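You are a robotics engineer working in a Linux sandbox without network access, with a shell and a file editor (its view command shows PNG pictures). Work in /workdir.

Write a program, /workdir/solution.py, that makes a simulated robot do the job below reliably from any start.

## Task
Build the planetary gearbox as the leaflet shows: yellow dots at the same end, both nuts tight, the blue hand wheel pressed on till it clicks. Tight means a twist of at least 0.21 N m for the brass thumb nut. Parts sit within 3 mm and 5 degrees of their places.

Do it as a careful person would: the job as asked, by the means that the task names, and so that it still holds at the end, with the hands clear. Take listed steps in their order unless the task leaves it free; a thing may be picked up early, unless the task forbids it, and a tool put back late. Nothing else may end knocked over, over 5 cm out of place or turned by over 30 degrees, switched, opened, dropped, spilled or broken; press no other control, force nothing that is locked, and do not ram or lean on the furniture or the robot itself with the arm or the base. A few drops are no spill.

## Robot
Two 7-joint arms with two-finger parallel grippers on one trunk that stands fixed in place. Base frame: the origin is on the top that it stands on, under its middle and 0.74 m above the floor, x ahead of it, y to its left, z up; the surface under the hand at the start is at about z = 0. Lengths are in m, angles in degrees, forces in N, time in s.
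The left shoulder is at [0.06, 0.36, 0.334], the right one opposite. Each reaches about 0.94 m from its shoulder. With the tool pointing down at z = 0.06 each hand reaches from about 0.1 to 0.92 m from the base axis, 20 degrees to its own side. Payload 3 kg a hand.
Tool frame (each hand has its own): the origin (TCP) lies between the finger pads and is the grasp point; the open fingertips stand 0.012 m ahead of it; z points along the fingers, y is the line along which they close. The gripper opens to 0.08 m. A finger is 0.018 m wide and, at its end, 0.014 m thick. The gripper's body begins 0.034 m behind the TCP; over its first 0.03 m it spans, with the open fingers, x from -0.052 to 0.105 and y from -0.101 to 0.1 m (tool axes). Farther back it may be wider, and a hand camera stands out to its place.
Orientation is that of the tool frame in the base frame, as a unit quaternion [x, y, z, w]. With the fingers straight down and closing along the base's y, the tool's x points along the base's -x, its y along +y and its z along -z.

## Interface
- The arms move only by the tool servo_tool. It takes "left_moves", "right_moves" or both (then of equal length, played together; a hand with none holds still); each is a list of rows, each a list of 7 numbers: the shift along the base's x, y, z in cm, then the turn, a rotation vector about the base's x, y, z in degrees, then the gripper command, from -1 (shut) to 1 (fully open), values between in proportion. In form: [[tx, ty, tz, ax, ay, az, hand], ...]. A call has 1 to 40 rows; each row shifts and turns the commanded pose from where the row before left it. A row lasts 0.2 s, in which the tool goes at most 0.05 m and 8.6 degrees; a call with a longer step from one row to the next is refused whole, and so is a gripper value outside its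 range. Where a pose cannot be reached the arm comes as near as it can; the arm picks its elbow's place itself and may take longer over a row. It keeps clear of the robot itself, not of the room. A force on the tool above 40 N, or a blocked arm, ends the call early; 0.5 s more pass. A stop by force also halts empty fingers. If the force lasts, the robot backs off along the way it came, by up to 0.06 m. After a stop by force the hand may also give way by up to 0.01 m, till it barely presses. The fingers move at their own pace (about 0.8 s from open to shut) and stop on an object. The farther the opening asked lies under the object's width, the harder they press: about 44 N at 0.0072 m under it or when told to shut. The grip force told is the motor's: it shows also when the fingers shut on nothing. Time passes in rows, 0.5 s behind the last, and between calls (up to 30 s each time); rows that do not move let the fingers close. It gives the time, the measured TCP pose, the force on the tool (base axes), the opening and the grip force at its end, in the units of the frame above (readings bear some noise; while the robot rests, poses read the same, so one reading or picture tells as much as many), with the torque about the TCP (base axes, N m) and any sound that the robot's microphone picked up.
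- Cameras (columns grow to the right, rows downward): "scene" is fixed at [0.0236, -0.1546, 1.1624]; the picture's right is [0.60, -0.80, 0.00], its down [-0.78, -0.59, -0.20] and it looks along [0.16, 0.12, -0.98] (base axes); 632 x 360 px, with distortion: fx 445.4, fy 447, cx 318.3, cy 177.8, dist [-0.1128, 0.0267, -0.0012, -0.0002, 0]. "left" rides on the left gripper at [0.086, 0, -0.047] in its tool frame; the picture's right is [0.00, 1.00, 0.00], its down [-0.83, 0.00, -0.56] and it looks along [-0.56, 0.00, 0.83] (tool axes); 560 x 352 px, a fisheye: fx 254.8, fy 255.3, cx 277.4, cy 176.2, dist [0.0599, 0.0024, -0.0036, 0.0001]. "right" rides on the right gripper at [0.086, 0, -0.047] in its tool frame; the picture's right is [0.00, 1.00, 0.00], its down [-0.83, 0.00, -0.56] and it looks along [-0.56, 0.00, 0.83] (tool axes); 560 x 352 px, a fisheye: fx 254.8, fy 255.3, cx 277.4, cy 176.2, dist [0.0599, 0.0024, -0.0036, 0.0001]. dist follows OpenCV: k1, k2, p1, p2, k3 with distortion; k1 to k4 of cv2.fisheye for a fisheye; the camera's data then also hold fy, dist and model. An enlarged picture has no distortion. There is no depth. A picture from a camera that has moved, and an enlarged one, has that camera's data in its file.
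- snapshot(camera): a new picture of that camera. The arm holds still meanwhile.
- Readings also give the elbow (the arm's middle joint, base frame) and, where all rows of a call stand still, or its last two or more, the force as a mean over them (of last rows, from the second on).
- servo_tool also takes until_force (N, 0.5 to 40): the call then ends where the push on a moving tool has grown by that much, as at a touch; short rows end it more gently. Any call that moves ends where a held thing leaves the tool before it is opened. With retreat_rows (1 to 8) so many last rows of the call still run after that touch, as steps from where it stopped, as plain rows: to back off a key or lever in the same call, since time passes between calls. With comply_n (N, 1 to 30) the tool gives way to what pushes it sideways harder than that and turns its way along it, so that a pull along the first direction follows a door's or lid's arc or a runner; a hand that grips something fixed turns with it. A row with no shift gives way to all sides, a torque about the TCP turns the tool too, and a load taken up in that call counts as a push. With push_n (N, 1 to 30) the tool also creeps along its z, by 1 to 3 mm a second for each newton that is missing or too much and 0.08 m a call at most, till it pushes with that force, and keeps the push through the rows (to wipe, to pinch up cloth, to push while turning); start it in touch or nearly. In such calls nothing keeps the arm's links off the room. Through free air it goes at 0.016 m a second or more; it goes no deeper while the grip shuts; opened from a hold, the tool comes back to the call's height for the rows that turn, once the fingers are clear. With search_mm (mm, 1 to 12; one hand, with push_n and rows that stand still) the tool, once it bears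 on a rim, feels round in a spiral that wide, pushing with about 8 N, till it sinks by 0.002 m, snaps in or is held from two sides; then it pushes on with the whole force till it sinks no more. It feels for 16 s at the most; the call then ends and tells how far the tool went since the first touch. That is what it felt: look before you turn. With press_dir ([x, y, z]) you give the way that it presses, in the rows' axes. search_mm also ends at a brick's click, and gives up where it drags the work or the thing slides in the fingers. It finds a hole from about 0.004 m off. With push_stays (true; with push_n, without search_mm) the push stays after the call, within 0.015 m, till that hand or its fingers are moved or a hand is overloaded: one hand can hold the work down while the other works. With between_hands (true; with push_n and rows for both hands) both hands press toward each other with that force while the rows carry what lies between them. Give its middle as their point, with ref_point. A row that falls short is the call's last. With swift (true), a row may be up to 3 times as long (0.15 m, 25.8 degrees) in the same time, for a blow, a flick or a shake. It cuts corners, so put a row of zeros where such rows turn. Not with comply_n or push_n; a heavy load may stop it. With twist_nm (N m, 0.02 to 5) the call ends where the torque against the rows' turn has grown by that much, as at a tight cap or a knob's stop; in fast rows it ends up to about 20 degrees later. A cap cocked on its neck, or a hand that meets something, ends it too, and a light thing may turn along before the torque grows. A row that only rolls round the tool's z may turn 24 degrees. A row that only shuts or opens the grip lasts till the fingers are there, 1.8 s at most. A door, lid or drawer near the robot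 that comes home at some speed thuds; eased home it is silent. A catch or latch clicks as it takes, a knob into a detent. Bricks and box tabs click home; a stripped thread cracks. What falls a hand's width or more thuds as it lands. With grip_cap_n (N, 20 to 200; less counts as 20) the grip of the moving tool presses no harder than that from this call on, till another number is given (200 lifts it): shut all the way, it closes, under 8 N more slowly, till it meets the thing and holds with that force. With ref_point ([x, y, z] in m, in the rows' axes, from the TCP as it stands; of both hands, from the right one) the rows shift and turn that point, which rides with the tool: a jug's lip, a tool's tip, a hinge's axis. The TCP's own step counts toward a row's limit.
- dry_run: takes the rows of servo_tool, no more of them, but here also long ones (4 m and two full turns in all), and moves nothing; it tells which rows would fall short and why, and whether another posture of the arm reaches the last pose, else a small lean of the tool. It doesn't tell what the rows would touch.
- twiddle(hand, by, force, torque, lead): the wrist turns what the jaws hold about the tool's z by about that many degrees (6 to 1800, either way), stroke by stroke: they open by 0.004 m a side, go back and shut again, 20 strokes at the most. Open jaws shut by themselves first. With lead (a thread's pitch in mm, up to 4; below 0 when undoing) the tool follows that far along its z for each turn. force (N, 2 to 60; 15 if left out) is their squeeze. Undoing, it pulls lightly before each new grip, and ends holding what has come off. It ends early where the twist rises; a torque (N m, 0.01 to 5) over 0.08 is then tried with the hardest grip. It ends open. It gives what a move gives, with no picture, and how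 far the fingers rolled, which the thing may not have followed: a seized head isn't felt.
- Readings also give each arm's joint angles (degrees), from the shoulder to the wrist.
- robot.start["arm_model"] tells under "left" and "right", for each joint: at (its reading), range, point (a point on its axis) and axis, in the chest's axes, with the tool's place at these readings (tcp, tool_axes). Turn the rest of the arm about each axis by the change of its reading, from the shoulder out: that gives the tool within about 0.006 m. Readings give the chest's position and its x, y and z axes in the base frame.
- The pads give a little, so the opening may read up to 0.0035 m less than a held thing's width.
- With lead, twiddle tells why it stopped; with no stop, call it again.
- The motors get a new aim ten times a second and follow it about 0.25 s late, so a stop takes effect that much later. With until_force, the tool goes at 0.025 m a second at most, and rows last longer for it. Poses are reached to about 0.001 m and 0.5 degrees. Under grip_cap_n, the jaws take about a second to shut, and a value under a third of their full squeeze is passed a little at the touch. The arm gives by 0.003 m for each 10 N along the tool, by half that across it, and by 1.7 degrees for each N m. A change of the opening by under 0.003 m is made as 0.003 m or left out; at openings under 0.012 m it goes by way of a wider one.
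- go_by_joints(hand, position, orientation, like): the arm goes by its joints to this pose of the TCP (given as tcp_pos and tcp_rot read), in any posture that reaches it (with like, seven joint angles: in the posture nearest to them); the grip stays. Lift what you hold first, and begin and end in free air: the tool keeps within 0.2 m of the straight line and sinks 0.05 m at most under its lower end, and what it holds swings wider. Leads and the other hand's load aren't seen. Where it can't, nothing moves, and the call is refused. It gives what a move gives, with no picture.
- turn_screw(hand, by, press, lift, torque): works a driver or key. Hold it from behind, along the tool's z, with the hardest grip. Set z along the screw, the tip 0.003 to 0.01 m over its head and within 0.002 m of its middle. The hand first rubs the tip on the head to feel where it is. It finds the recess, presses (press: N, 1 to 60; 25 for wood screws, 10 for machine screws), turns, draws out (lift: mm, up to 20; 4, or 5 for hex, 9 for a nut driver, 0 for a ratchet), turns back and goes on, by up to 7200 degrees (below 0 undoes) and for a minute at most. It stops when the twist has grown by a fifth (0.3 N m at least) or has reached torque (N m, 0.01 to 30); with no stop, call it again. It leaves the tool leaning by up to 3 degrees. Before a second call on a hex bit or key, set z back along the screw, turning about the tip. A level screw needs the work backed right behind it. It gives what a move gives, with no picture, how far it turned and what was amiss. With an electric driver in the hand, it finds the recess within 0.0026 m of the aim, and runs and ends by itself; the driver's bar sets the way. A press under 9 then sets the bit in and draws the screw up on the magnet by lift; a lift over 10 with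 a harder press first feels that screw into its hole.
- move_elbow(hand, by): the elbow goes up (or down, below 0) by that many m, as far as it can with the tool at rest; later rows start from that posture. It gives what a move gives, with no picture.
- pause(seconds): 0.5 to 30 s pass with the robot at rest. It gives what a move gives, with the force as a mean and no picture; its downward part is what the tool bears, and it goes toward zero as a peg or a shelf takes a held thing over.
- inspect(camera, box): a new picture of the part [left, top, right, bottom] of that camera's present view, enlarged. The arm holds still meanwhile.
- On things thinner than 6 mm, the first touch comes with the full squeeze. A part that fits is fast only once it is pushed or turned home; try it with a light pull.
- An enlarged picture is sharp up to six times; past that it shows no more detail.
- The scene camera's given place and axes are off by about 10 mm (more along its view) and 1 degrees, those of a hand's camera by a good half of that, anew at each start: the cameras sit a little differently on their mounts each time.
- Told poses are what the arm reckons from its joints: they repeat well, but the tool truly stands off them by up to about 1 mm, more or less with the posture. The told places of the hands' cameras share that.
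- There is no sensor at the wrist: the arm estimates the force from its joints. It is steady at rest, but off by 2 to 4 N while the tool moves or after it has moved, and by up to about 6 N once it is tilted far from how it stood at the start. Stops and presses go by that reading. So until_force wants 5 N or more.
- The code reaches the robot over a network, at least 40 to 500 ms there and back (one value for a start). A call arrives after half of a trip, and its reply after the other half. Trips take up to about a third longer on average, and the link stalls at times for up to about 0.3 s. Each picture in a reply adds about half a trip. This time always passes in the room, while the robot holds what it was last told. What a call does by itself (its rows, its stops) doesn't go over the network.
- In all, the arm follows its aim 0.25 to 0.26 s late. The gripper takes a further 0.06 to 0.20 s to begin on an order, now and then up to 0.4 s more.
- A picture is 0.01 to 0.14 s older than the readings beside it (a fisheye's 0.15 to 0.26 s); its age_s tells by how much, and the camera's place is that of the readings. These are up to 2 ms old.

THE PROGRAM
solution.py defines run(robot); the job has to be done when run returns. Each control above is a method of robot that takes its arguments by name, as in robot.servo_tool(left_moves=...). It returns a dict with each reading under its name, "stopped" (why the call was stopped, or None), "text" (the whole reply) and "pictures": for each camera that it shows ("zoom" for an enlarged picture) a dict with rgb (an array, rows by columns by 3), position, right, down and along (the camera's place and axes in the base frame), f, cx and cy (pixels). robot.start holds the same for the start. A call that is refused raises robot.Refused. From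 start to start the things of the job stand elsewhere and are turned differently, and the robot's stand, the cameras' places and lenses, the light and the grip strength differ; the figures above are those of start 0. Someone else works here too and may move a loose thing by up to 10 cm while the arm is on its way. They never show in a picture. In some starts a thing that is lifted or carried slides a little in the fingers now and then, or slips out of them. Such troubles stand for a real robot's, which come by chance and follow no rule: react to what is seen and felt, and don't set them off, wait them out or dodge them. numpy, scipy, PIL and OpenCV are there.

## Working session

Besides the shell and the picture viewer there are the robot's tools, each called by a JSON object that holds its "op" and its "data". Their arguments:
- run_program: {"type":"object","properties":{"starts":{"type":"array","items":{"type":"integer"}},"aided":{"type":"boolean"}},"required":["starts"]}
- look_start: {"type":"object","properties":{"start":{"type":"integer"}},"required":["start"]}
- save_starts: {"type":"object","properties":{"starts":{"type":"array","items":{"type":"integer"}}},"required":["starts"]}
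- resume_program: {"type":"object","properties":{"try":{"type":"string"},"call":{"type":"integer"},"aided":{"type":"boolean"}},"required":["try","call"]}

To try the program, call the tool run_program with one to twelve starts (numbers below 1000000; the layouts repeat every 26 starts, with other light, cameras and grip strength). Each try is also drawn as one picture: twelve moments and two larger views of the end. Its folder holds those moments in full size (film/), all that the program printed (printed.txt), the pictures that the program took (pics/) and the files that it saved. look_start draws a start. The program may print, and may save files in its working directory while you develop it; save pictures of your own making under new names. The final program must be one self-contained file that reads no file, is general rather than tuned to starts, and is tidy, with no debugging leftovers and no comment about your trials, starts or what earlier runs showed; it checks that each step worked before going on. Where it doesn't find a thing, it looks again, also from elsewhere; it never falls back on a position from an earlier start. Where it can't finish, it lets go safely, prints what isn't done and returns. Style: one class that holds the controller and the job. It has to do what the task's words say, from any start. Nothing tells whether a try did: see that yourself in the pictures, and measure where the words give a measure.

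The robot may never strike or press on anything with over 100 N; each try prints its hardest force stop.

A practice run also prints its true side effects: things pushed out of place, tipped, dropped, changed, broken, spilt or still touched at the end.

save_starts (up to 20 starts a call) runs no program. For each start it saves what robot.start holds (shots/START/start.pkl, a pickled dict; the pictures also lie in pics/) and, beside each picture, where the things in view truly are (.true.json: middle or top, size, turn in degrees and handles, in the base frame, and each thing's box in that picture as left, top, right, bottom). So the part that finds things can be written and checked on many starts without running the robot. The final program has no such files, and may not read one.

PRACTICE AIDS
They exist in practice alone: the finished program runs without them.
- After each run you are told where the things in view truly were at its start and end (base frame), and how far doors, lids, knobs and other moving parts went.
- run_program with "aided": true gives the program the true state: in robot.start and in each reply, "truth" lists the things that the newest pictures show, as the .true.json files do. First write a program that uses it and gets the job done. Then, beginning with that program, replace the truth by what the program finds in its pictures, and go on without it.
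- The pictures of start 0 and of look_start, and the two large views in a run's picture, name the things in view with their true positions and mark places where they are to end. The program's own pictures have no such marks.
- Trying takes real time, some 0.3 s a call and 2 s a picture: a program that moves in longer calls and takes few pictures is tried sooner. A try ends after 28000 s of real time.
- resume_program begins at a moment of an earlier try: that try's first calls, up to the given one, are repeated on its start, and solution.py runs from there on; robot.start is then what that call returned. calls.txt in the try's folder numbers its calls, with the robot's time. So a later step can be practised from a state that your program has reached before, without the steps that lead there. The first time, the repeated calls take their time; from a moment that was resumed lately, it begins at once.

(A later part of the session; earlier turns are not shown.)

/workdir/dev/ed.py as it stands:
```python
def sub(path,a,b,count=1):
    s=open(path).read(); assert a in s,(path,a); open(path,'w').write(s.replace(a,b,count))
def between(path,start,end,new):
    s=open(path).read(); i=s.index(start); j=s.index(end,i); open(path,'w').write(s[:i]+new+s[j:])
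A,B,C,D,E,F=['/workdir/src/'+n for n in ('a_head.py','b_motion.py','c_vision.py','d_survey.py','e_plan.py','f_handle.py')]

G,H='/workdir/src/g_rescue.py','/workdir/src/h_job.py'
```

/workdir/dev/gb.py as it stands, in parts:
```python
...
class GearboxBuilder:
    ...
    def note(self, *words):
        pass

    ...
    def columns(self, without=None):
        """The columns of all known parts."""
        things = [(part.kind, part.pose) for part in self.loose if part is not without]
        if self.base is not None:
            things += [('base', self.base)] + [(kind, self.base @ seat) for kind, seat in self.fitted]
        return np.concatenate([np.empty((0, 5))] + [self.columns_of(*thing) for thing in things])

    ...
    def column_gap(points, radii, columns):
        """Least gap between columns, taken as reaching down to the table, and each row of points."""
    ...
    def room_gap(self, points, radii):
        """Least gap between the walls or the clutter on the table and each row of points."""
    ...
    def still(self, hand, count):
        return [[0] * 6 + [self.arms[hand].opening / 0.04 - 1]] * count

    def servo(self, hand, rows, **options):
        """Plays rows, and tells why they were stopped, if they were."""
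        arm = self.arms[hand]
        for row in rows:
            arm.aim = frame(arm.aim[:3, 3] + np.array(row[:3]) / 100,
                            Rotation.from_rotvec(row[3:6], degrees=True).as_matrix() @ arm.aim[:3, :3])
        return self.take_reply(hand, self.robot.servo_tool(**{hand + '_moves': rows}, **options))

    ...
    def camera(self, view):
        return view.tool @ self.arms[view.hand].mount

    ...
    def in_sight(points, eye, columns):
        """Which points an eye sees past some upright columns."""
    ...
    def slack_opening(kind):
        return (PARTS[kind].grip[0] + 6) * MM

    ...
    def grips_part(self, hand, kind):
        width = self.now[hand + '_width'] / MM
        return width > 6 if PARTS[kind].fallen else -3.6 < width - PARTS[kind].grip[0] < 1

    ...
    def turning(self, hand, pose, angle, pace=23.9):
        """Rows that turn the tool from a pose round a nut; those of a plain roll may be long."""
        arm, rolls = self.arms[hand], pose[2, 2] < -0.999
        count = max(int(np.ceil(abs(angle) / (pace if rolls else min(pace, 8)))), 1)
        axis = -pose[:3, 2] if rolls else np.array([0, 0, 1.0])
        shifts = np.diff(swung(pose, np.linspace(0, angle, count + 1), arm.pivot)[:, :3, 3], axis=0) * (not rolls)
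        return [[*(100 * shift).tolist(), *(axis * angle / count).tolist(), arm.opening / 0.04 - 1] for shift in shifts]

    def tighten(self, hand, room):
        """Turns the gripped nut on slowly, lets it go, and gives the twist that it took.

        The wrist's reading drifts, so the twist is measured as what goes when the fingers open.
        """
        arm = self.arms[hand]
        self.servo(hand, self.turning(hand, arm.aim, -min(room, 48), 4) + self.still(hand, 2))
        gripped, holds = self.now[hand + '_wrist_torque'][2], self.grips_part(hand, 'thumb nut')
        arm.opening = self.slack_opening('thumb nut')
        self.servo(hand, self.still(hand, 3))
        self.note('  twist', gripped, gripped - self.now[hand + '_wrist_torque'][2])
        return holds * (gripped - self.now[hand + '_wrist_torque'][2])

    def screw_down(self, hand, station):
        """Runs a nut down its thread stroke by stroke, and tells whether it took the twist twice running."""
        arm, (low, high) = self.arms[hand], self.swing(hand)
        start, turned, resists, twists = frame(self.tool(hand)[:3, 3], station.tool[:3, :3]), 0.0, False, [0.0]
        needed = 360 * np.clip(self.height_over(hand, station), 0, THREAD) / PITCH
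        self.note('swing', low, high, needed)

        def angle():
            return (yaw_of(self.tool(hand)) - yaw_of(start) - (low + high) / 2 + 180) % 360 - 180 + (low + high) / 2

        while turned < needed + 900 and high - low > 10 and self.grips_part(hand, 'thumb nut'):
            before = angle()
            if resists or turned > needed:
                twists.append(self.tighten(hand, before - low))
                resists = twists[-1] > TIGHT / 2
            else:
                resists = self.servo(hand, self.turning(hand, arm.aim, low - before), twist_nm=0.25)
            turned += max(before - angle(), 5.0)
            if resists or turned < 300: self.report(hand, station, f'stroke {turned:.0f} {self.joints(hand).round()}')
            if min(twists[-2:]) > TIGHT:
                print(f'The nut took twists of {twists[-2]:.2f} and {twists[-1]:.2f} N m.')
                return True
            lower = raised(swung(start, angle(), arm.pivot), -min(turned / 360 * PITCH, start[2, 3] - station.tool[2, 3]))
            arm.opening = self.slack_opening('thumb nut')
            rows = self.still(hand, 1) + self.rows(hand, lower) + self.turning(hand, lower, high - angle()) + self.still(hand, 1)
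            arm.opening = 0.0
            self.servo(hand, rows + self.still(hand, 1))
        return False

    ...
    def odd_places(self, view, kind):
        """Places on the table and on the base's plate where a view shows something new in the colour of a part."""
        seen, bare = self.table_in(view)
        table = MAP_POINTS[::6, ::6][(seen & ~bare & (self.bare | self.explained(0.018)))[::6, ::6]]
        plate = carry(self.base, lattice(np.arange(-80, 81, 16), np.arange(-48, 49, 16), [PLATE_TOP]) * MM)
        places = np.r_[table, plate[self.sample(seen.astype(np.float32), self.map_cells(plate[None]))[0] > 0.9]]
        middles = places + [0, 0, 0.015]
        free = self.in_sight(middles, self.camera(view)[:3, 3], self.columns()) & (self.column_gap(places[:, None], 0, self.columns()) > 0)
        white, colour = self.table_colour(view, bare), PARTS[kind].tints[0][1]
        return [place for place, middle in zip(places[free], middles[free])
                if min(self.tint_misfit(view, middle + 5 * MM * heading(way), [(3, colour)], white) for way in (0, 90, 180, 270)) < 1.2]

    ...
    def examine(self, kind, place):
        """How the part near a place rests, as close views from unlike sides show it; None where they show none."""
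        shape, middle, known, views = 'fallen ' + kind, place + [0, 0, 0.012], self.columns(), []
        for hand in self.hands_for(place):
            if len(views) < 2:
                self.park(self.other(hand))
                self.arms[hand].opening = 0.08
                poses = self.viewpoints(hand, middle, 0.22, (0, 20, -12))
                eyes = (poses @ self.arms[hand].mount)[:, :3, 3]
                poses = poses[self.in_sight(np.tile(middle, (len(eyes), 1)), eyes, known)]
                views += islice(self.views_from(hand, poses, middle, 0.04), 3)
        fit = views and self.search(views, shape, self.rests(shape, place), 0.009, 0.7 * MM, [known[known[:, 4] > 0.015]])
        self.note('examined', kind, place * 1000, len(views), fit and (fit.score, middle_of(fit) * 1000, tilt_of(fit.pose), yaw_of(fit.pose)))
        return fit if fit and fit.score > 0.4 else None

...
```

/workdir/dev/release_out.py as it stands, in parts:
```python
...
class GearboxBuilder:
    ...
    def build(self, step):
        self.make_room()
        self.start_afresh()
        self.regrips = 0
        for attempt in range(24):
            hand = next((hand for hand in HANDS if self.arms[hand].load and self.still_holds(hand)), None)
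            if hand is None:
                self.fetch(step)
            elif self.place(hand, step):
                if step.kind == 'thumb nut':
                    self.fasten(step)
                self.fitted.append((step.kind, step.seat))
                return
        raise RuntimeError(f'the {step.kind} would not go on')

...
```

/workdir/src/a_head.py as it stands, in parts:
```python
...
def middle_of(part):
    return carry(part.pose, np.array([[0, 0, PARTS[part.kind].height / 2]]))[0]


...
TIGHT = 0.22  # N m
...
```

```bash
cd /workdir; cp -r src src_bak_059; python3 - <<'EOF'
import sys; sys.path.insert(0,'dev')
from ed import *
between(F,'    def tighten(self','    def screw_down','''    def tighten(self, hand, room):
        """Turns the gripped nut on in short, slow steps, lets it go, and gives the greatest twist that it took.

        The wrist's reading drifts, so the twist is counted from what it reads once the fingers are open.
        """
        arm, readings = self.arms[hand], []
        for _ in range(4):
            self.servo(hand, self.turning(hand, arm.aim, -min(room, 64) / 4, 4))
            readings.append(self.now[hand + '_wrist_torque'][2])
        holds, arm.opening = self.grips_part(hand, 'thumb nut'), self.slack_opening('thumb nut')
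        self.servo(hand, self.still(hand, 3))
        self.note('  twist', np.array(readings) - self.now[hand + '_wrist_torque'][2], self.now[hand + '_wrist_torque'][2])
        return holds * (max(readings) - self.now[hand + '_wrist_torque'][2])

''')
sub(F,"resists = twists[-1] > TIGHT / 2","resists = twists[-1] > 0.75 * TIGHT")
sub(F,"if min(twists[-2:]) > TIGHT:","if min(twists[-2:]) > TIGHT and turned > needed:")
sub(G,"""        free = self.in_sight(middles, self.camera(view)[:3, 3], self.columns()) & (self.column_gap(places[:, None], 0, self.columns()) > 0)
""","""        free = (self.in_sight(middles, self.camera(view)[:3, 3], self.columns()) & (self.room_gap(middles[:, None], 0) > 0.015)
                & (self.column_gap(places[:, None], 0, self.columns()) > 0))
""")
sub(G,"return fit if fit and fit.score > 0.4 else None","return fit if fit and fit.score > 0.43 and self.room_gap(middle_of(fit)[None, None], 0)[0] > 0.01 else None")
EOF
cat dev/release.py; cat src/build.sh; sed -n 1,334p src/a_head.py
```

```text
import re,glob,ast
s=''.join(open(f).read() for f in sorted(glob.glob('/workdir/src/[a-z]_*.py')))
s=re.sub(r"    def note\(self, \*words\):\n        pass\n\n","",s)
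s=re.sub(r"    def report\(self.*?\n\n","",s,flags=re.S)
s=''.join(l for l in s.splitlines(True) if 'self.note(' not in l and 'self.report(' not in l)
s=s.replace("Stuck = RuntimeError\n\n\n","").replace("Stuck","RuntimeError")
s+="\n\ndef run(robot):\n    GearboxBuilder(robot).work()\n"
ast.parse(s); open('/workdir/dev/release_out.py','w').write(s)
print(len(s.splitlines()),'lines; longest',max(map(len,s.splitlines())))
#!/bin/bash
cd /workdir; cat src/[a-z]_*.py > dev/gb.py
"""Builds the planetary gearbox of the leaflet with two arms and their hand cameras.

Parts are found by fitting their edges to enlarged pictures. Before each part goes
on, the same camera measures both the part in the fingers and the base under it.
Lengths are in m and angles in degrees, but the shapes of the parts are in mm.
"""
from itertools import islice
from types import SimpleNamespace

import cv2
import numpy as np
from scipy import ndimage
from scipy.optimize import least_squares
from scipy.spatial.distance import cdist
from scipy.spatial.transform import Rotation

MM = 0.001
HANDS = ('left', 'right')


# ---------------------------------------------------------------- geometry

def turn(axis, degrees):
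    """Rotation matrices about a base axis."""
    a = np.radians(np.asarray(degrees, float))
    i, j = {'x': (1, 2), 'y': (2, 0), 'z': (0, 1)}[axis]
    m = np.tile(np.eye(3), a.shape + (1, 1))
    m[..., i, i] = m[..., j, j] = np.cos(a)
    m[..., j, i] = np.sin(a)
    m[..., i, j] = -np.sin(a)
    return m


def frame(position=(0, 0, 0), rotation=np.eye(3)):
    """Poses as 4 x 4 matrices."""
    shape = np.broadcast_shapes(np.shape(position)[:-1], np.shape(rotation)[:-2])
    pose = np.tile(np.eye(4), shape + (1, 1))
    pose[..., :3, :3], pose[..., :3, 3] = rotation, position
    return pose


def upright(position, yaw=0.0):
    return frame(position, turn('z', yaw))


def on_table(pose):
    return upright(pose[:3, 3] * [1, 1, 0], yaw_of(pose))


def pointing_down(position, yaw=0.0, lean=0.0):
    """Tool poses; at yaw 0 the camera looks along +x, and lean turns it downward."""
    return frame(position, turn('z', yaw) @ turn('y', 180.0 + np.asarray(lean)))


def shifted(pose, by):
    return frame(pose[..., :3, 3] + by, pose[..., :3, :3])


def swung(pose, degrees, about=np.zeros(3)):
    """Poses turned about the upright through a point on their own axes."""
    return frame(carry(pose, about[None])[0], turn('z', degrees) @ pose[:3, :3]) @ frame(-about)


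def raised(pose, by):
    return shifted(pose, [0, 0, by])


def nudged(pose, step):
    """A pose shifted along its own axes and turned about them (radians)."""
    return pose @ frame(step[:3], Rotation.from_rotvec(step[3:]).as_matrix())


def difference(a, b):
    """The step for nudged() that leads from pose a to pose b."""
    d = inverse(a) @ b
    return np.r_[d[:3, 3], Rotation.from_matrix(d[:3, :3]).as_rotvec()]


def inverse(pose):
    return np.linalg.inv(pose)


def transposed(m):
    return np.swapaxes(m, -1, -2)


def carry(pose, points):
    return points @ transposed(pose[..., :3, :3]) + pose[..., None, :3, 3]


def yaw_of(pose):
    return np.degrees(np.arctan2(-pose[..., 0, 1], pose[..., 1, 1]))


def tilt_of(pose):
    return np.degrees(np.arctan2(length(pose[..., :2, 2]), pose[..., 2, 2]))


def length(v):
    return np.linalg.norm(v, axis=-1)


def unit(v):
    return v / (length(v)[..., None] + 1e-12)


def heading(degrees):
    a = np.radians(degrees)
    return np.stack([np.cos(a), np.sin(a), 0 * a], -1)


def apart(a, b):
    """Level distance between two poses."""
    return length(a[..., :2, 3] - b[..., :2, 3])


def lattice(*axes):
    return np.stack(np.meshgrid(*axes, indexing='ij'), -1).reshape(-1, len(axes)).astype(float)


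# ---------------------------------------------------------------- the parts

ALWAYS, NEAR, FAR = 0, 1, -1  # on which side of a part an edge shows


def circle(radius, z, at=(0, 0), side=ALWAYS, span=(0, 360), count=40):
    """Edge samples: point, tangent and side."""
    a = span[0] + (np.arange(count) + 0.5) / count * (span[1] - span[0])
    return np.c_[(heading(a) * radius + [*at, z]) * MM, heading(a + 90), np.full(count, side)]


def line(a, b, z, side=ALWAYS, count=12):
    a, b = np.array([*a, z]) * MM, np.array([*b, z]) * MM
    points = a + (np.arange(count)[:, None] + 0.5) / count * (b - a)
    return np.c_[points, np.tile([*unit(b - a), side], (count, 1))]


def shape(edges, columns, fallen=False, **more):
    """A part: its edges, and the upright columns (x, y, radius, foot, top) that fill it."""
    columns = np.array(columns, float) * MM
    screens = columns[(columns[:, 4] - columns[:, 3] > 13 * MM) | fallen] + np.array([0, 0, -0.8, 0.5, -0.5]) * MM
    return SimpleNamespace(edges=np.concatenate(edges), columns=columns, screens=screens, fallen=fallen,
                           height=columns[:, 4].max(), radius=(length(columns[:, :2]) + columns[:, 2]).max(), **more)


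def fallen_shape(drums, bores, tilts, teeth=()):
    """A round part as seen from any side: drums (radius, foot, top), and the tilts at which it comes to rest."""
    rims = [(radius - 0.2, z) for radius, *ends in drums for z in ends] + list(bores)
    widest = max([*drums, *teeth])
    return shape([circle(radius, z, count=int(4 * radius)) for radius, z in rims], [(0, 0, *drum) for drum in [*drums, *teeth]],
                 fallen=True, tilts=tilts, count=0, grip=(max(2 * widest[0], drums[-1][2]), np.mean(widest[1:])))


POSTS = ((70, 0), (-62, 0))
PINS = [tuple(27 * heading(a)[:2]) for a in (0, 120, 240)]
PLATE = ((89.8, -54.8), (89.8, 54.8), (-89.8, 54.8), (-89.8, -54.8))
PLATE_TOP = 14
BRIDGE_EDGES = [circle(4.5, 8, (53, 0), count=20),
                circle(11.4, 7.8, POSTS[0], FAR, (-110, 110), 16), circle(11.4, 7.8, POSTS[1], FAR, (70, 290), 16),
                circle(11.4, 0.3, POSTS[0], NEAR, (-110, 110), 16), circle(11.4, 0.3, POSTS[1], NEAR, (70, 290), 16),
                *[line(a, b, z, side) for z, side in ((7.8, FAR), (0.3, NEAR)) for a, b in (
                    ((34, -9.9), (62, -9.9)), ((62, 9.9), (34, 9.9)),
                    ((-54, -9.9), (-34, -9.9)), ((-34, 9.9), (-54, 9.9)))],
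                *[circle(4.2, 7, post, count=12) for post in POSTS]]
BRIDGE_COLUMNS = [(x, 0, 11.4, 0, 8) for x in (-62, -51, -40, -29, 29, 39, 49, 60, 70)]
RING_EDGES = [circle(48.3, 9.7, count=80), circle(48.3, 0.5, side=NEAR, count=80), circle(44.2, 10, count=80)]
RING_COLUMNS = [(0, 0, 48.5, 20, 24.3)]

# Redness, blueness and brightness against the table: the usual values, and how far they may stray.
TINTS = {
    'yellow': ((0.09, -0.32, -0.1), (0.08, 0.14, 0.9)),
    'brass': ((0.15, -0.3, -0.2), (0.12, 0.14, 1.3)),
    'orange': ((0.32, -0.15, -0.2), (0.15, 0.11, 0.9)),
    'red': ((0.52, -0.03, -0.6), (0.25, 0.1, 0.9)),
    'green': ((-0.28, -0.25, -0.7), (0.18, 0.16, 1.0)),
    'blue': ((-0.22, 0.18, -0.1), (0.13, 0.12, 1.0)),
    'white': ((0, 0, 0.2), (0.05, 0.07, 0.65)),
    'grey': ((0, 0.02, -0.35), (0.06, 0.08, 0.6)),
    'steel': ((0, 0, 0.2), (0.05, 0.1, 1.2)),
    'black': ((0, 0, -1.4), (0.08, 0.12, 0.9)),
}

# mark: height, then circles (x, y, radius) by which a part is spotted on the table.
# tints: radii of rings round the mark, and their colours.
# grip: width between the pads, and height of the TCP over the part's foot.
PARTS = {
    'base': shape(
        [circle(6.1, 14, (74.5, -36), count=32), circle(4, 43.6, count=20),
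         *[circle(4, 30.6, pin, count=20) for pin in PINS], *[circle(3.0, 98.8, post, count=16) for post in POSTS],
         *[line(PLATE[i - 1], PLATE[i], z, side, 30) for i in range(4) for z, side in ((12.8, FAR), (3.6, NEAR))]],
        [(0, 0, 4, 0, 45), *[(*pin, 4, 0, 32) for pin in PINS], *[(*post, 4, 0, 99) for post in POSTS],
         *[(x, y, 12, 0, 12) for x, y in lattice(np.linspace(-79, 79, 9), np.linspace(-44, 44, 5))]],
        mark=(14, (74.5, -36), (6.1,)), tints=((3, 'yellow'), (11, 'black')), count=1),
    'sun gear': shape(
        [circle(7.1, 19), circle(4.5, 18.8), circle(7.4, 10, side=NEAR), circle(9.5, 9.8)],
        [(0, 0, 7.4, 0, 19), (0, 0, 13.5, 0, 8)],
        mark=(19, (0, 0), (7.3, 4.4)), tints=((5.9, 'yellow'),), count=1, grip=(14.8, 23.5)),
    'planet gear': shape(
        [circle(8.7, 19), circle(4.6, 18.9), circle(9, 10, side=NEAR), circle(12.3, 10)],
        [(0, 0, 9, 0, 19), (0, 0, 16.5, 0, 8)],
        mark=(19, (0, 0), (8.8, 4.4)), tints=((6.6, 'orange'),), count=6, grip=(18, 23.5)),
    'lower ring gear': shape(
        [*RING_EDGES, circle(9.5, 43.3), circle(2.8, 63.8, count=12)],
        [*RING_COLUMNS, (0, 0, 13.5, 34, 41), (0, 0, 4, 43, 64)],
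        mark=(10, (0, 0), (48.3,)), tints=((46.2, 'white'),), count=1, grip=(8, 57.5)),
    'spacer sleeve': shape(
        [circle(8.8, 25), circle(5.5, 25.4), circle(4.3, 24.2), circle(8.8, 0.4, side=NEAR)],
        [(0, 0, 8.8, 0, 25.4)],
        mark=(25, (0, 0), (8.8, 4.8)), tints=((7.1, 'steel'),), count=4, grip=(17.6, 28)),
    'pin bridge': shape(
        [*BRIDGE_EDGES, circle(14, 8), *[circle(4, 25.2, pin, count=12) for pin in PINS],
         *[circle(32, z, side=side, span=(a, a + 130), count=24)
           for a in (25, 205) for z, side in ((7.8, FAR), (0.3, NEAR))]],
        [*BRIDGE_COLUMNS, (0, 0, 32, 0, 8), *[(*pin, 4, 0, 26) for pin in PINS]],
        mark=(8, (53, 0), (4.5,)), tints=((2, 'yellow'), (7.5, 'grey')), count=1, grip=(64, 14)),
    'upper ring gear': shape(
        [*RING_EDGES, circle(6.2, 53.3), circle(12.5, 24.3)],
        [*RING_COLUMNS, (0, 0, 7.5, 24, 53.3)],
        mark=(10, (0, 0), (48.3,)), tints=((46.2, 'green'),), count=1, grip=(15, 47)),
    'bearing bridge': shape(
        [*BRIDGE_EDGES, circle(17.6, 7.5), circle(10.4, 2.7),
         *[circle(23.7, z, side=side, span=(a, a + 120), count=24)
           for a in (30, 210) for z, side in ((7.8, FAR), (0.3, NEAR))]],
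        [*BRIDGE_COLUMNS, (0, 0, 23.7, 0, 2.5)],
        mark=(8, (53, 0), (4.5,)), tints=((2, 'yellow'), (7.5, 'red')), count=1, grip=(47.4, 14)),
    'ball bearing': shape(
        [circle(17.3, 10.8), circle(14.5, 11), circle(10.5, 11), circle(7.7, 10.8), circle(17.5, 0.4, side=NEAR)],
        [(0, 0, 17.5, 0, 11)],
        mark=(11, (0, 0), (17.3, 14.5, 10.5, 7.7)), tints=((16, 'steel'),), count=1, grip=(35, 18)),
    'thumb nut': shape(
        [circle(12.9, 15), circle(4.3, 15), circle(13.7, 5.3, side=NEAR)],
        [(0, 0, 14, 5, 15)],
        mark=(15, (0, 0), (13.4, 4.3)), tints=((9, 'brass'),), count=2, grip=(28, 17)),
    'hand wheel': shape(
        [circle(19.2, 19, side=FAR, count=60), circle(19.3, 18, side=NEAR), circle(19.5, 0.5, side=NEAR, count=60)],
        [(0, 0, 20, 0, 19.5)],
        mark=(19, (0, 0), (19.4,)), tints=((12, 'blue'),), count=1, grip=(39, 17)),
}
KINDS = list(PARTS)
PARTS.update({
    'spokes': shape([line((turn('z', a) @ [15, y, 0])[:2], (turn('z', a) @ [47, y, 0])[:2], 23.8)
                     for a in (0, 120, 240) for y in (-5.8, 5.8)], [*RING_COLUMNS, (0, 0, 13.5, 24, 41)], count=0),
    'fallen sun gear': fallen_shape([(9.6, 0, 10), (7.4, 10, 19)], [(4.5, 0), (4.5, 19)], (90, 124, 180), [(13.3, 2, 8)]),
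    'fallen planet gear': fallen_shape([(12.3, 0, 10), (9, 10, 19)], [(4.5, 0), (4.5, 19)], (90, 132, 180), [(16.3, 2, 8)]),
    'fallen spacer sleeve': fallen_shape([(8.8, 0, 25.4)], [(4.8, 0), (4.8, 25.4)], (90,)),
    'fallen ball bearing': fallen_shape([(17.5, 0, 11)], [(radius, z) for radius in (7.7, 10.5, 14.5) for z in (0, 11)], (90,)),
    'fallen thumb nut': fallen_shape([(8.5, 0, 5), (13.8, 5, 15)], [(4.3, 0), (4.3, 15)], (90, 180)),
    'fallen hand wheel': fallen_shape([(19.6, 0, 19)], [(7.6, 0)], (90, 180)),
})


def middle_of(part):
    return carry(part.pose, np.array([[0, 0, PARTS[part.kind].height / 2]]))[0]


# The leaflet's steps: the part, its places on the base, the height of its foot when it is home and
# when it first meets what it goes onto, and how far it may be left to slide where the hand has no room.
STEPS = [SimpleNamespace(kind=kind, seat=upright(np.array([*place, home]) * MM),
                         entry=(entry - home) * MM, slide=slide * MM)
         for kind, places, home, entry, slide in (
             ('sun gear', [(0, 0)], 14, 45, 12),
             ('planet gear', PINS, 14, 32, 0),
             ('lower ring gear', [(0, 0)], 14, 32, 0),
             ('spacer sleeve', POSTS, 14, 99, 32),
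             ('pin bridge', [(0, 0)], 39.1, 99, 0),
             ('planet gear', PINS, 47.1, 66, 0),
             ('upper ring gear', [(0, 0)], 47.1, 66, 0),
             ('spacer sleeve', POSTS, 47.1, 99, 4),
             ('bearing bridge', [(0, 0)], 72.2, 101, 0),
             ('ball bearing', [(0, 0)], 74.9, 101, 0),
             ('thumb nut', POSTS, 79.9, 99, 0),
             ('hand wheel', [(0, 0)], 86.6, 101, 0))
         for place in places]
OVER_TABLE, OVER_POSTS = 0.08, 0.125  # heights of a part's foot from which it is lowered
PITCH, THREAD = 1.25 * MM, 8 * MM  # of the posts' thread: its pitch, and how far a nut runs down it
FREE_END = {'thumb nut': THREAD + 2.5 * MM, 'hand wheel': 10 * MM}  # heights at which these stop sliding
GIVE = 0.3 * MM  # how far the arm gives for each N
TIGHT = 0.22  # N m
PLANET_TEETH, RING_TEETH = 15, 42
LARGE = 0.04  # radius over which a part is a ring gear, a bridge or the base
FOOT_ROOM = (0.098, 0.107)  # radius that the robot keeps clear round the foot of each arm: least and greatest
LEANS = (0, 15, -15, 30, -30, 45, 55)  # of the tool, in the order in which they are tried
DETOUR = 6.0  # what it costs to set a part down on its way, against the strain of awkward grips


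# ---------------------------------------------------------------- the robot

JOINT_AXES = 'zyzyzyz'
CAMERA_TURN = np.array([[0, -0.8273, -0.5617], [1, 0, 0], [0, -0.5617, 0.8273]])
PARKED = np.array([0, -40, 0, 100, 0, 80, -30.0])

# Balls that cover an arm: link (7 is the tool), centre in that link's frame, radius.
ARM_BALLS = np.array([
    *[(0, 0, y, 0, 0.06) for y in (-0.075, 0, 0.075)], (1, 0, 0, 0.11, 0.062), (1, 0, 0, 0.17, 0.06),
    (1, 0, 0, 0.23, 0.06), (2, 0.03, 0, -0.03, 0.06), *[(3, 0, y, 0, 0.056) for y in (-0.06, 0, 0.06)],
    (3, -0.06, 0, 0.06, 0.06), (3, -0.0825, 0, 0.12, 0.06), (4, 0, 0, -0.19, 0.06),
    *[(4, 0, y, z, r) for s in (-1, 1)
      for y, z, r in ((0.05 * s, -0.15, 0.04), (0.075 * s, -0.08, 0.035), (0.08 * s, 0, 0.05))],
    (5, 0, 0, 0, 0.055), *[(5, -0.088, 0, z, 0.046) for z in (-0.04, 0, 0.04)],
    (7, 0, 0, -0.13, 0.046), (7, 0, 0, -0.09, 0.036), *[(7, 0, y, -0.08, 0.03) for y in (-0.074, -0.04, 0.04, 0.074)],
    (7, 0, 0.04, -0.125, 0.032), (7, 0, 0.068, -0.126, 0.028), (7, 0, -0.055, -0.11, 0.018), (7, 0, -0.085, -0.11, 0.018)])
ARM_LINKS = ARM_BALLS[:, 0].astype(int)

# Points on the gripper's body, its side box and its camera, and on one finger with the jaws shut.
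BODY_POINTS = MM * np.concatenate([
    lattice(np.linspace(-16, 16, 6), np.linspace(-98, 98, 32), [-35]),
    lattice([-21, 21], np.linspace(-101, 101, 26), [-44, -60]),
    lattice([-10, 0, 10], [-102, 102], [-44, -60]),
    lattice(np.linspace(-52, -28, 5), np.linspace(-16, 16, 6), [-46]), lattice([-52], [-16, 0, 16], [-62, -82]),
    [(x, y, z) for y in np.linspace(-13, 13, 5)
     for x, z in ((69, -62), (74, -58), (80, -55), (85, -51), (91, -47), (98, -52), (105, -57), (105, -68), (84, -82))],
    [(x, 0, -95 + x / 2.4) for x in range(30, 70, 7)]])
FINGER_POINTS = MM * np.concatenate([
    lattice(np.linspace(-9, 9, 5), np.linspace(0, 14, 4), [12]), lattice([-9, 0, 9], [0, 7, 14], [-5]),
    lattice([-10, 0, 10], [20], [-16]), lattice([-10, 0, 10], [12, 26], [-27])])

# Balls that cover the mast, and the foot of an arm (from the ground under its shoulder).
MAST_BALLS = np.array([(0, 0, 0.01, 0.055), (0, 0, 0.04, 0.053), (-0.05, 0, 0.95, 0.13),
                       *[(x, y, 0.105, 0.018) for x in np.linspace(-0.07, 0.058, 7) for y in (-0.015, 0.015)],
                       *[(-0.02 * z, 0, z, 0.026) for z in np.arange(0.13, 0.85, 0.03)]])
FOOT_BALLS = np.array([(0, 0, 0, 0.075), (0, 0, 0.04, 0.068), *[(0, 0, z, 0.059) for z in (0.08, 0.12, 0.16, 0.2, 0.24, 0.28)],
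                       *[(x, y, 0.02, 0.055) for x in (-0.05, -0.1) for y in (-0.04, 0.04)], (-0.06, 0, 0.08, 0.06)])

# The map of the table top: corner, cell size and number of cells along x and y.
MAP_CORNER, MAP_CELL, MAP_SHAPE = np.array([0.0, -1.0]), 0.0025, (296, 680)
MAP_POINTS = lattice(*[MAP_CORNER[i] + MAP_CELL * np.arange(MAP_SHAPE[i]) for i in (0, 1)], [0]).reshape(*MAP_SHAPE, 3)
MAP_X, MAP_Y = MAP_POINTS[..., 0], MAP_POINTS[..., 1]
MAP_MIDDLE = (np.abs(MAP_X - 0.27) < 0.17) & (np.abs(MAP_Y + 0.08) < 0.36)
LEAFLET_SLOPE = np.tan(np.radians(60))

# Where each hand first looks at the table.
SURVEY = {'left': [(0.17, 0.3), (0.46, 0.3), (0.46, 0.03), (0.17, 0.03)],
          'right': [(0.17, -0.24), (0.46, -0.24), (0.46, -0.5), (0.15, -0.52), (0.42, -0.74)]}
```

```bash
cd /workdir; python3 - <<'EOF'
import sys; sys.path.insert(0,'dev')
from ed import *
sub(H,"""                self.fitted.append((step.kind, step.seat))
""","""                self.fitted.append((step.kind, step.seat))
                print(f"{self.now['time_s']:.0f} s: a {step.kind} is on.")
""")
EOF
bash src/build.sh; python3 dev/release.py; awk 'length>126{print FILENAME":"NR": "length": "$0}' dev/release_out.py; cat src/c_vision.py src/e_plan.py
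```

```text
1997 lines; longest 146
dev/release_out.py:150: 128:     return shape([circle(radius, z, count=int(4 * radius)) for radius, z in rims], [(0, 0, *drum) for drum in [*drums, *teeth]],
dev/release_out.py:246: 128:     'fallen ball bearing': fallen_shape([(17.5, 0, 11)], [(radius, z) for radius in (7.7, 10.5, 14.5) for z in (0, 11)], (90,)),
dev/release_out.py:321: 127: FOOT_BALLS = np.array([(0, 0, 0, 0.075), (0, 0, 0.04, 0.068), *[(0, 0, z, 0.059) for z in (0.08, 0.12, 0.16, 0.2, 0.24, 0.28)],
dev/release_out.py:514: 127:         columns = columns[((columns[:, :2] + columns[:, 2:3] > low[:2]) & (columns[:, :2] - columns[:, 2:3] < high[:2])).all(1)
dev/release_out.py:917: 128:         fingers = np.r_[FINGER_POINTS + [0.004, 0, 0.004], FINGER_POINTS - [0.004, 0.004, 0], FINGER_POINTS + [0, 0.012, 0.004]]
dev/release_out.py:989: 146:                 if score > (0.78 if part.radius < LARGE else 0.7 if part.mark[1][0] else 0.5) and self.bare_share(bare, pose, part.radius) > 0.35:
dev/release_out.py:1296: 128:                     room = sum(np.cumprod([(k + way * n) % len(grips) in found for n in range(1, 12)]).sum() for way in (1, -1))
dev/release_out.py:1441: 130:         if min(self.hand_gap(hand, tool[None], opening, self.columns(without=part))) < 0.5 * MM or not self.can_reach(hand, tool):
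dev/release_out.py:1513: 128:             pose = self.search([view], 'base', self.base @ upright([0, 0, 0], np.arange(-6, 7.0)), 0.015, 1 * MM, blockers).pose
dev/release_out.py:1685: 129:             rows = self.still(hand, 1) + self.rows(hand, lower) + self.turning(hand, lower, high - angle()) + self.still(hand, 1)
dev/release_out.py:1735: 127:                 higher = self.refine(view, step.kind, seat @ frame([0, 0, height], turn('y', tilt)), spread, blockers=blockers)
dev/release_out.py:1760: 128:             if seen is not None and seen < 4 * MM + THREAD * (step.kind == 'thumb nut') and (home or step.kind != 'hand wheel'):
dev/release_out.py:1796: 127:         free = (self.in_sight(middles, self.camera(view)[:3, 3], self.columns()) & (self.room_gap(middles[:, None], 0) > 0.015)
dev/release_out.py:1800: 136:                 if min(self.tint_misfit(view, middle + 5 * MM * heading(way), [(3, colour)], white) for way in (0, 90, 180, 270)) < 1.2]
dev/release_out.py:1833: 130:         tools = pointing_down(carry(part.pose, np.array([[0, 0, PARTS[part.kind].grip[1] * MM]])), yaw_of(part.pose) + yaws, lean)
    # ------------------------------------------------------------ pictures

    @staticmethod
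    def camera_axes(picture):
        return np.c_[picture['right'], picture['down'], picture['along']]

    def pixels(self, hand, tool, points):
        """Where points lie in the whole (fisheye) picture of a hand's camera."""
        lens = self.arms[hand].lens
        seen = carry(inverse(tool @ self.arms[hand].mount), points)
        off = np.arctan2(length(seen[..., :2]), seen[..., 2])
        off = off * np.polyval([*lens['dist'][3::-1], 1], np.minimum(off, 1.4) ** 2)
        return off[..., None] * unit(seen[..., :2]) * [lens['f'], lens['fy']] + [lens['cx'], lens['cy']]

    def look(self, hand, centre, radius):
        """An enlarged picture of a ball of space."""
        arm, tool = self.arms[hand], self.tool(hand)
        size = np.array(arm.lens['rgb'].shape[1::-1])
        middle = self.pixels(hand, tool, np.array([centre]))[0]
        half = np.clip(arm.lens['f'] * np.arctan2(radius, length((tool @ arm.mount)[:3, 3] - centre)), 40, 150)
        middle = np.clip(middle, [half + 30, half], size - [half + 30, half])
        reply = self.robot.inspect(camera=hand, box=[int(v) for v in (*(middle - half), *(middle + half))])
        picture = reply['pictures']['zoom']
        tool = frame(self.tool(hand)[:3, 3], self.camera_axes(picture) @ CAMERA_TURN.T)
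        return SimpleNamespace(hand=hand, tool=tool, rgb=picture['rgb'].astype(np.float32), f=picture['f'],
                               centre=np.array([picture['cx'], picture['cy']]), opening=self.now[hand + '_width'],
                               joints={side: self.joints(side) for side in HANDS}, slopes={})

    def camera(self, view):
        return view.tool @ self.arms[view.hand].mount

    def project(self, view, points):
        seen = carry(inverse(self.camera(view)), points)
        return view.f * seen[..., :2] / np.maximum(seen[..., 2:], 0.01) + view.centre

    def on_level(self, view, pixels, z):
        """The points at height z that pixels show."""
        camera = self.camera(view)
        rays = (pixels - view.centre) / view.f @ camera[:3, :2].T + camera[:3, 2]
        return camera[:3, 3] + rays * (z - camera[2, 3]) / np.minimum(rays[..., 2:], -0.05)

    def scale(self, view, point):
        """Pixels to the metre at a point."""
        return view.f / max(carry(inverse(self.camera(view)), point[None])[0, 2], 0.02)

    @staticmethod
    def sample(image, pixels, outside=0.0):
        pixels = pixels.astype(np.float32)
        return cv2.remap(image, pixels[..., 0], pixels[..., 1], cv2.INTER_LINEAR, borderValue=[outside] * 4)

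    @staticmethod
    def slopes(image, blur):
        """Edge directions as doubled angles, of length one at a clear edge and zero on plain ground."""
        smooth = cv2.GaussianBlur(image, (0, 0), blur)
        u, v = cv2.Sobel(smooth, -1, 1, 0), cv2.Sobel(smooth, -1, 0, 1)
        uu, vv, uv = (u * u).sum(2), (v * v).sum(2), (u * v).sum(2)
        floor = 8 * np.nanmedian((uu + vv)[::3, ::3]) + 20
        return np.nan_to_num(np.dstack([uu - vv, 2 * uv]) / (uu + vv + floor)[..., None])

    def from_above(self, view, z, corner, cell, cells):
        """The picture laid onto the level z, with x along its rows; NaN where it shows nothing."""
        grid = lattice(corner[0] + cell * np.arange(cells[0]), corner[1] + cell * np.arange(cells[1]), [z])
        middle = self.on_level(view, np.array(view.rgb.shape[1::-1]) / 2, z)
        smooth = cv2.GaussianBlur(view.rgb, (0, 0), max(0.4 * cell * self.scale(view, middle), 0.3))
        return self.sample(smooth, self.project(view, grid).reshape(*cells, 2), np.nan)

    # ------------------------------------------------------------ fitting shapes

    @staticmethod
    def in_sight(points, eye, columns):
        """Which points an eye sees past some upright columns."""
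        rays, free = eye - points, np.ones(len(points), bool)
        for x, y, radius, foot, top in columns:
            enter, leave = np.sort(np.clip(([[foot], [top]] - points[:, 2]) / rays[:, 2], 0, 1), 0)
            away = [x, y] - points[:, :2]
            nearest = np.clip((away * rays[:, :2]).sum(1) / (length(rays[:, :2]) ** 2 + 1e-12), enter, leave)
            free &= (leave <= enter) | (length(away - nearest[:, None] * rays[:, :2]) > radius)
        return free

    def visible_edges(self, view, kind, pose, blockers=()):
        """The edge samples of a part that this view can show."""
        part, eye = PARTS[kind], self.camera(view)[:3, 3]
        edges, own_eye = part.edges, carry(inverse(pose), eye[None])[0]
        if part.fallen:
            aside = unit(np.cross(own_eye, [0, 0, 1]))
            edges = np.r_[edges, [[*(way * radius * aside[:2]), z, 0, 0, 1, ALWAYS] for way in (-1, 1)
                                  for _, _, radius, foot, top in part.columns for z in np.arange(foot + MM, top - MM, MM)]]
        facing = (np.cross(edges[:, 3:6], [0, 0, 1]) * (own_eye - edges[:, :3])).sum(1)
        points = carry(pose, edges[:, :3])
        pixels = self.project(view, points)
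        tips = carry(view.tool, np.array([[0, s * (view.opening / 2 + y), z] for s in (-1, 1)
                                          for y, z in ((0.009, 0.003), (0.016, -0.015))]))
        fingers = np.c_[tips[:, :2], np.full(4, 0.0105), tips[:, 2] - 0.01, tips[:, 2] + 0.01]
        return edges[(edges[:, 6] * facing >= 0) & ((pixels > 4) & (pixels < np.array(view.rgb.shape[1::-1]) - 5)).all(1)
                     & self.in_sight(edges[:, :3], own_eye, part.screens)
                     & self.in_sight(points, eye, np.concatenate([fingers, *blockers]))]

    def outline(self, view, edges, pose):
        """Pixels and normals of edge samples."""
        pixels = self.project(view, carry(pose, edges[:, :3]))
        along = unit(self.project(view, carry(pose, edges[:, :3] + 1e-4 * edges[:, 3:6])) - pixels)
        return pixels, along[:, ::-1] * [1, -1]

    def slopes_of(self, view, blur):
        """The edge directions of a view, kept for later searches."""
        blur = max(round(4 * blur) / 4, 1.0)
        if blur not in view.slopes:
            view.slopes[blur] = self.slopes(view.rgb, blur)
        return view.slopes[blur]

    def search(self, views, kind, guesses, reach, grain, blockers=()):
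        """Slides each guess on its level by up to reach; gives the pose whose edges fit the views best, and its score."""
        best, count = SimpleNamespace(kind=kind, pose=guesses[0], score=-1.0), int(reach / grain)
        scales = [self.scale(view, carry(guesses[0], PARTS[kind].edges[:, :3]).mean(0)) for view in views]
        steps = grain * scales[0] * lattice(*[np.arange(-count, count + 1)] * 2)
        for guess in guesses:
            shown = [self.visible_edges(view, kind, guess, blockers) for view in views]
            if max(map(len, shown)) < 12:
                continue
            middle = carry(guess, np.concatenate(shown)[:, :3]).mean(0, keepdims=True)
            places, scores = self.on_level(views[0], self.project(views[0], middle) + steps, middle[0, 2]), 0
            for view, scale, edges in [each for each in zip(views, scales, shown) if len(each[2])]:
                pixels, normals = self.outline(view, edges, guess)
                doubled = np.c_[normals[:, 0] ** 2 - normals[:, 1] ** 2, 2 * normals.prod(1)]
                shifts = self.project(view, places) - self.project(view, middle)
                scores += (self.sample(self.slopes_of(view, grain * scale), shifts[:, None] + pixels) * doubled).sum((1, 2))
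            scores /= sum(len(edges) + 20 for edges in shown)
            if scores.max() > best.score:
                best.pose, best.score = shifted(guess, places[scores.argmax()] - middle[0]), scores.max()
        return best

    def edge_offsets(self, view, pixels, normals, width):
        """How far along each normal the nearest clear edge lies, and how clear it is."""
        steps = np.arange(-width - 1.5, width + 1.6, 0.5)
        points = pixels[:, None] + steps[:, None] * normals[:, None]
        along = normals[:, None, ::-1] * [1, -1]
        profile = np.mean([self.sample(view.rgb, points + k * along) for k in (-3, -1.5, 0, 1.5, 3)], 0)
        slope, steps = length(profile[:, 3:] - profile[:, :-3]), (steps[3:] + steps[:-3]) / 2
        peaks = (slope[:, 1:-1] >= slope[:, :-2]) & (slope[:, 1:-1] > slope[:, 2:])
        best = (peaks * slope[:, 1:-1] * np.exp(-(steps[1:-1] / width) ** 2)).argmax(1)
        rows = np.arange(len(pixels))
        before, peak, after = (slope[rows, best + k] for k in range(3))
        offsets = steps[best + 1] + np.clip(0.25 * (before - after) / np.minimum(before - 2 * peak + after, -1e-6), -0.5, 0.5)
        noise = np.median(length(view.rgb[::4, 2::4][:, :-1] - view.rgb[::4, ::4][:, :-1])) * 0.45 + 0.5
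        return offsets, np.clip(peak / noise / 3 - 0.5, 0, 1) * peaks[rows, best]

    def refine(self, view, kind, pose, spread, prior=None, blockers=(), width=1.5 * MM):
        """Fits a pose to the picture's edges.

        spread tells how far (m and degrees, on the part's axes) it may lie from the prior.
        Gives the pose, the share of the edges that were found and the weight matrix of the fit.
        """
        prior = pose if prior is None else prior
        stiffness = np.diag(1 / np.r_[spread[:3], np.radians(spread[3:])] ** 2)
        fit = SimpleNamespace(kind=kind, pose=pose, support=0.0, weight=np.zeros((6, 6)))
        scale = self.scale(view, carry(pose, PARTS[kind].edges[:, :3]).mean(0))
        fine = max(1.5, 0.3 * MM * scale)
        for reach in np.geomspace(max(width * scale, fine), fine, 5):
            edges = self.visible_edges(view, kind, fit.pose, blockers)
            if len(edges) < 12:
                return fit
            pixels, normals = self.outline(view, edges, fit.pose)
            offsets, clear = self.edge_offsets(view, pixels, normals, reach)
            slopes = np.stack([((self.project(view, carry(nudged(fit.pose, step), edges[:, :3])) - pixels)
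                                * normals).sum(1) / 1e-5 for step in 1e-5 * np.eye(6)], 1)
            step, strayed = np.zeros(6), difference(prior, fit.pose)
            for _ in range(4):
                misses = (offsets - slopes @ step) / (reach / 2)
                weights = clear / (1 + misses ** 2) ** 2 / reach ** 2
                fit.weight = slopes.T @ (weights[:, None] * slopes)
                step = np.linalg.solve(fit.weight + stiffness, slopes.T @ (weights * offsets) - stiffness @ strayed)
            fit.pose = nudged(fit.pose, step)
            fit.support = np.mean(clear * (np.abs(misses) < 1.8))
        return fit


    # ------------------------------------------------------------ choosing grips

    @staticmethod
    def is_round(kind):
        return PARTS[kind].fallen or not PARTS[kind].mark[1][0]

    def grips(self, kind, lean):
        """Tool poses on a part's own axes; a leaning tool keeps its fingertips as high, and over the part's middle."""
        slant, yaws = np.radians(lean), self.first_yaw + np.arange(0, 360, 10.0)
        height = PARTS[kind].grip[1] + 12 * (np.cos(slant) - 1) + 9 * abs(np.sin(slant))
        ahead = max(15 * np.sin(slant) - 10 * np.cos(slant), 0.0)
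        poses = pointing_down((ahead * heading(yaws) + [0, 0, height]) * MM, yaws, lean)
        if self.is_round(kind):
            return poses
        fingers = carry(poses, self.hand_points(PARTS[kind].grip[0] * MM))
        clear = self.column_gap(fingers, 0, np.array(BRIDGE_COLUMNS) * MM) > 1.5 * MM
        return poses[clear & (np.abs(np.sin(np.radians(yaws))) < (0.65 if lean else 0.77))]

    @staticmethod
    def wide_opening(kind):
        return min(0.08, (PARTS[kind].grip[0] + 16) * MM)

    @staticmethod
    def slack_opening(kind):
        return (PARTS[kind].grip[0] + 6) * MM

    def stations(self, hand, tools, opening, columns, rise, slide=0.0):
        """Of some tool poses, those that the arm can go down to from above, or to within slide."""
        stop, (parts, room) = np.zeros(len(tools)), self.hand_gap(hand, tools, opening, columns, PARKED)
        for height in np.arange(2 * MM, slide + MM, 2 * MM):
            blocked = parts < 2 * MM
            if blocked.any():
                stop[blocked] = height
                parts[blocked] = self.hand_gap(hand, raised(tools[blocked], height), opening, columns, PARKED)[0]
        room = np.minimum(room, self.hand_gap(hand, raised(tools, rise), opening, columns, PARKED)[1])
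        found = {}
        for k in np.flatnonzero((parts > 1.2 * MM) & (room > 3 * MM)):
            best = self.posture(hand, [raised(tools[k], rise), raised(tools[k], stop[k])], PARKED)
            if best:
                tight = 2 * max(0, 1 - parts[k] / 0.012) ** 2 + 3 * max(0, 1 - room[k] / 0.025) ** 2
                found[k] = SimpleNamespace(cost=best[0] + tight + stop[k] / 0.02, joints=best[1], tool=tools[k], stop=stop[k])
        return found

    def table_stations(self, hand, part, grips):
        return self.stations(hand, part.pose @ grips, self.wide_opening(part.kind), self.columns(without=part), OVER_TABLE)

    def seat_stations(self, hand, step, grips):
        return self.stations(hand, self.base @ step.seat @ grips, self.slack_opening(step.kind), self.columns(),
                             OVER_POSTS - step.seat[2, 3], step.slide)

    def screwing_station(self, step):
        """The hand and the station with most room to turn a nut, upright wherever that can be."""
        options = []
        for lean in LEANS:
            grips = self.grips(step.kind, lean)
            for hand in HANDS:
                found = self.seat_stations(hand, step, grips)
                for k, station in found.items():
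                    room = sum(np.cumprod([(k + way * n) % len(grips) in found for n in range(1, 12)]).sum() for way in (1, -1))
                    station.hand, station.grip = hand, grips[k]
                    options += [(station.cost + 80 / room + abs(lean) / 5, station)] if room >= 2 else []
            if min([cost for cost, _ in options] + [np.inf]) < 10 + abs(lean) / 5:
                break
        if not options:
            raise Stuck('no hand has room to turn a nut')
        return min(options, key=lambda option: option[0])[1]

    def seats(self, hand, step, lean):
        """The stations at a step's seat for one hand and lean, kept till the next plan is made."""
        if (hand, lean) not in self.known_seats:
            self.known_seats[hand, lean] = self.seat_stations(hand, step, self.grips(step.kind, lean))
            for station in self.known_seats[hand, lean].values():
                station.cost += (lean / 15) ** 2
        return self.known_seats[hand, lean]

    def easiest_seat(self, step):
        """About the least that a station at a step's seat costs."""
        least = np.inf
        for lean in LEANS:
            for hand in HANDS:
                if least > 3 + (lean / 15) ** 2:
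                    least = min([least] + [station.cost for station in self.seats(hand, step, lean).values()])
        return least

    def plan(self, parts, step):
        """The best way to take up one of some parts: for its seat, or to set it down in a better place first."""
        options, detour = [], max(self.easiest_seat(step), 3) + DETOUR
        for lean in LEANS:
            grips = self.grips(step.kind, lean)
            for part, hand in [(part, hand) for part in parts for hand in self.hands_for(part.pose[:3, 3])]:
                for k, pick in self.table_stations(hand, part, grips).items():
                    onward = min([put.cost + length(pick.joints - put.joints) / 400
                                  for n, put in self.seats(hand, step, lean).items()
                                  if n == k or self.is_round(step.kind)] + [detour])
                    options.append(SimpleNamespace(cost=pick.cost + onward + abs(lean) / 30, part=part, hand=hand,
                                                   grip=grips[k], joints=pick.joints, detour=onward == detour))
                if min([option.cost for option in options] + [np.inf]) < detour - DETOUR + 1 + abs(lean) / 10:
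                    return min(options, key=lambda option: option.cost)
        return min(options, key=lambda option: option.cost, default=None)

    def hemmed_in(self, part):
        """Whether no hand will get at a loose part once the steps before its own are done."""
        turn = max(k for k, step in enumerate(STEPS) if step.kind == part.kind)
        present = self.fitted, self.loose
        self.fitted = [(step.kind, step.seat) for step in STEPS[:turn]]
        self.loose = [other for other in self.loose if other.kind in [step.kind for step in STEPS[turn + 1:]]]
        free = any(self.table_stations(hand, part, self.grips(part.kind, lean))
                   for lean in LEANS for hand in self.hands_for(part.pose[:3, 3]))
        self.fitted, self.loose = present
        return not free

    def holds(self, load):
        """The tool poses on the axes of a held part, for each way that the part may be turned."""
        return upright([0, 0, 0], np.arange(0, 360, 10.0 if self.is_round(load.kind) else 360.0)) @ inverse(load.pose)

    def resting_place(self, hand, step):
        """A station over free table for the held part, from where it can be taken to its seat, or None."""
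        load, options, self.known_seats = self.arms[hand].load, [], {}
        size = PARTS[load.kind].radius
        places = lattice(np.arange(0.16, 0.45, 0.03), np.arange(-0.6, 0.3, 0.03), [0.02])
        free = np.minimum(self.column_gap(places[:, None] * [1, 1, 0], 0, self.columns()) - size,
                          self.robot_gap(hand, places[:, None], 0, PARKED) - size)
        unknown = ndimage.binary_opening(~self.bare & ~self.explained(0.018), iterations=3)
        open_table = MAP_CELL * ndimage.distance_transform_edt(~unknown)
        free = np.minimum(free, open_table[tuple(((places[:, :2] - MAP_CORNER) / MAP_CELL).astype(int).T)] - size)
        handy = length(places[:, :2] - [0.36, -0.1]) - 8 * np.minimum(free, 0.04)
        handy[free < 0.012] = np.inf
        enough = max(self.easiest_seat(step), 3) + 4
        for attempt in range(14):
            if np.isinf(handy.min()) or min([cost for cost, _ in options] + [np.inf]) < enough:
                break
            place = places[handy.argmin()] * [1, 1, 0]
            handy[length(places - place) < 0.05] += 0.3
            for yaw in (0,) if self.is_round(load.kind) else (0, 90, 180, 270):
                part = SimpleNamespace(kind=load.kind, pose=upright(place, yaw))
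                downs = self.table_stations(hand, part, self.holds(load))
                onward = self.plan([part], step) if downs else None
                if onward and not onward.detour:
                    down = min(downs.values(), key=lambda station: station.cost)
                    down.part = part
                    options.append((down.cost + onward.cost, down))
        return min(options, key=lambda option: option[0], default=(0, None))[1]
```

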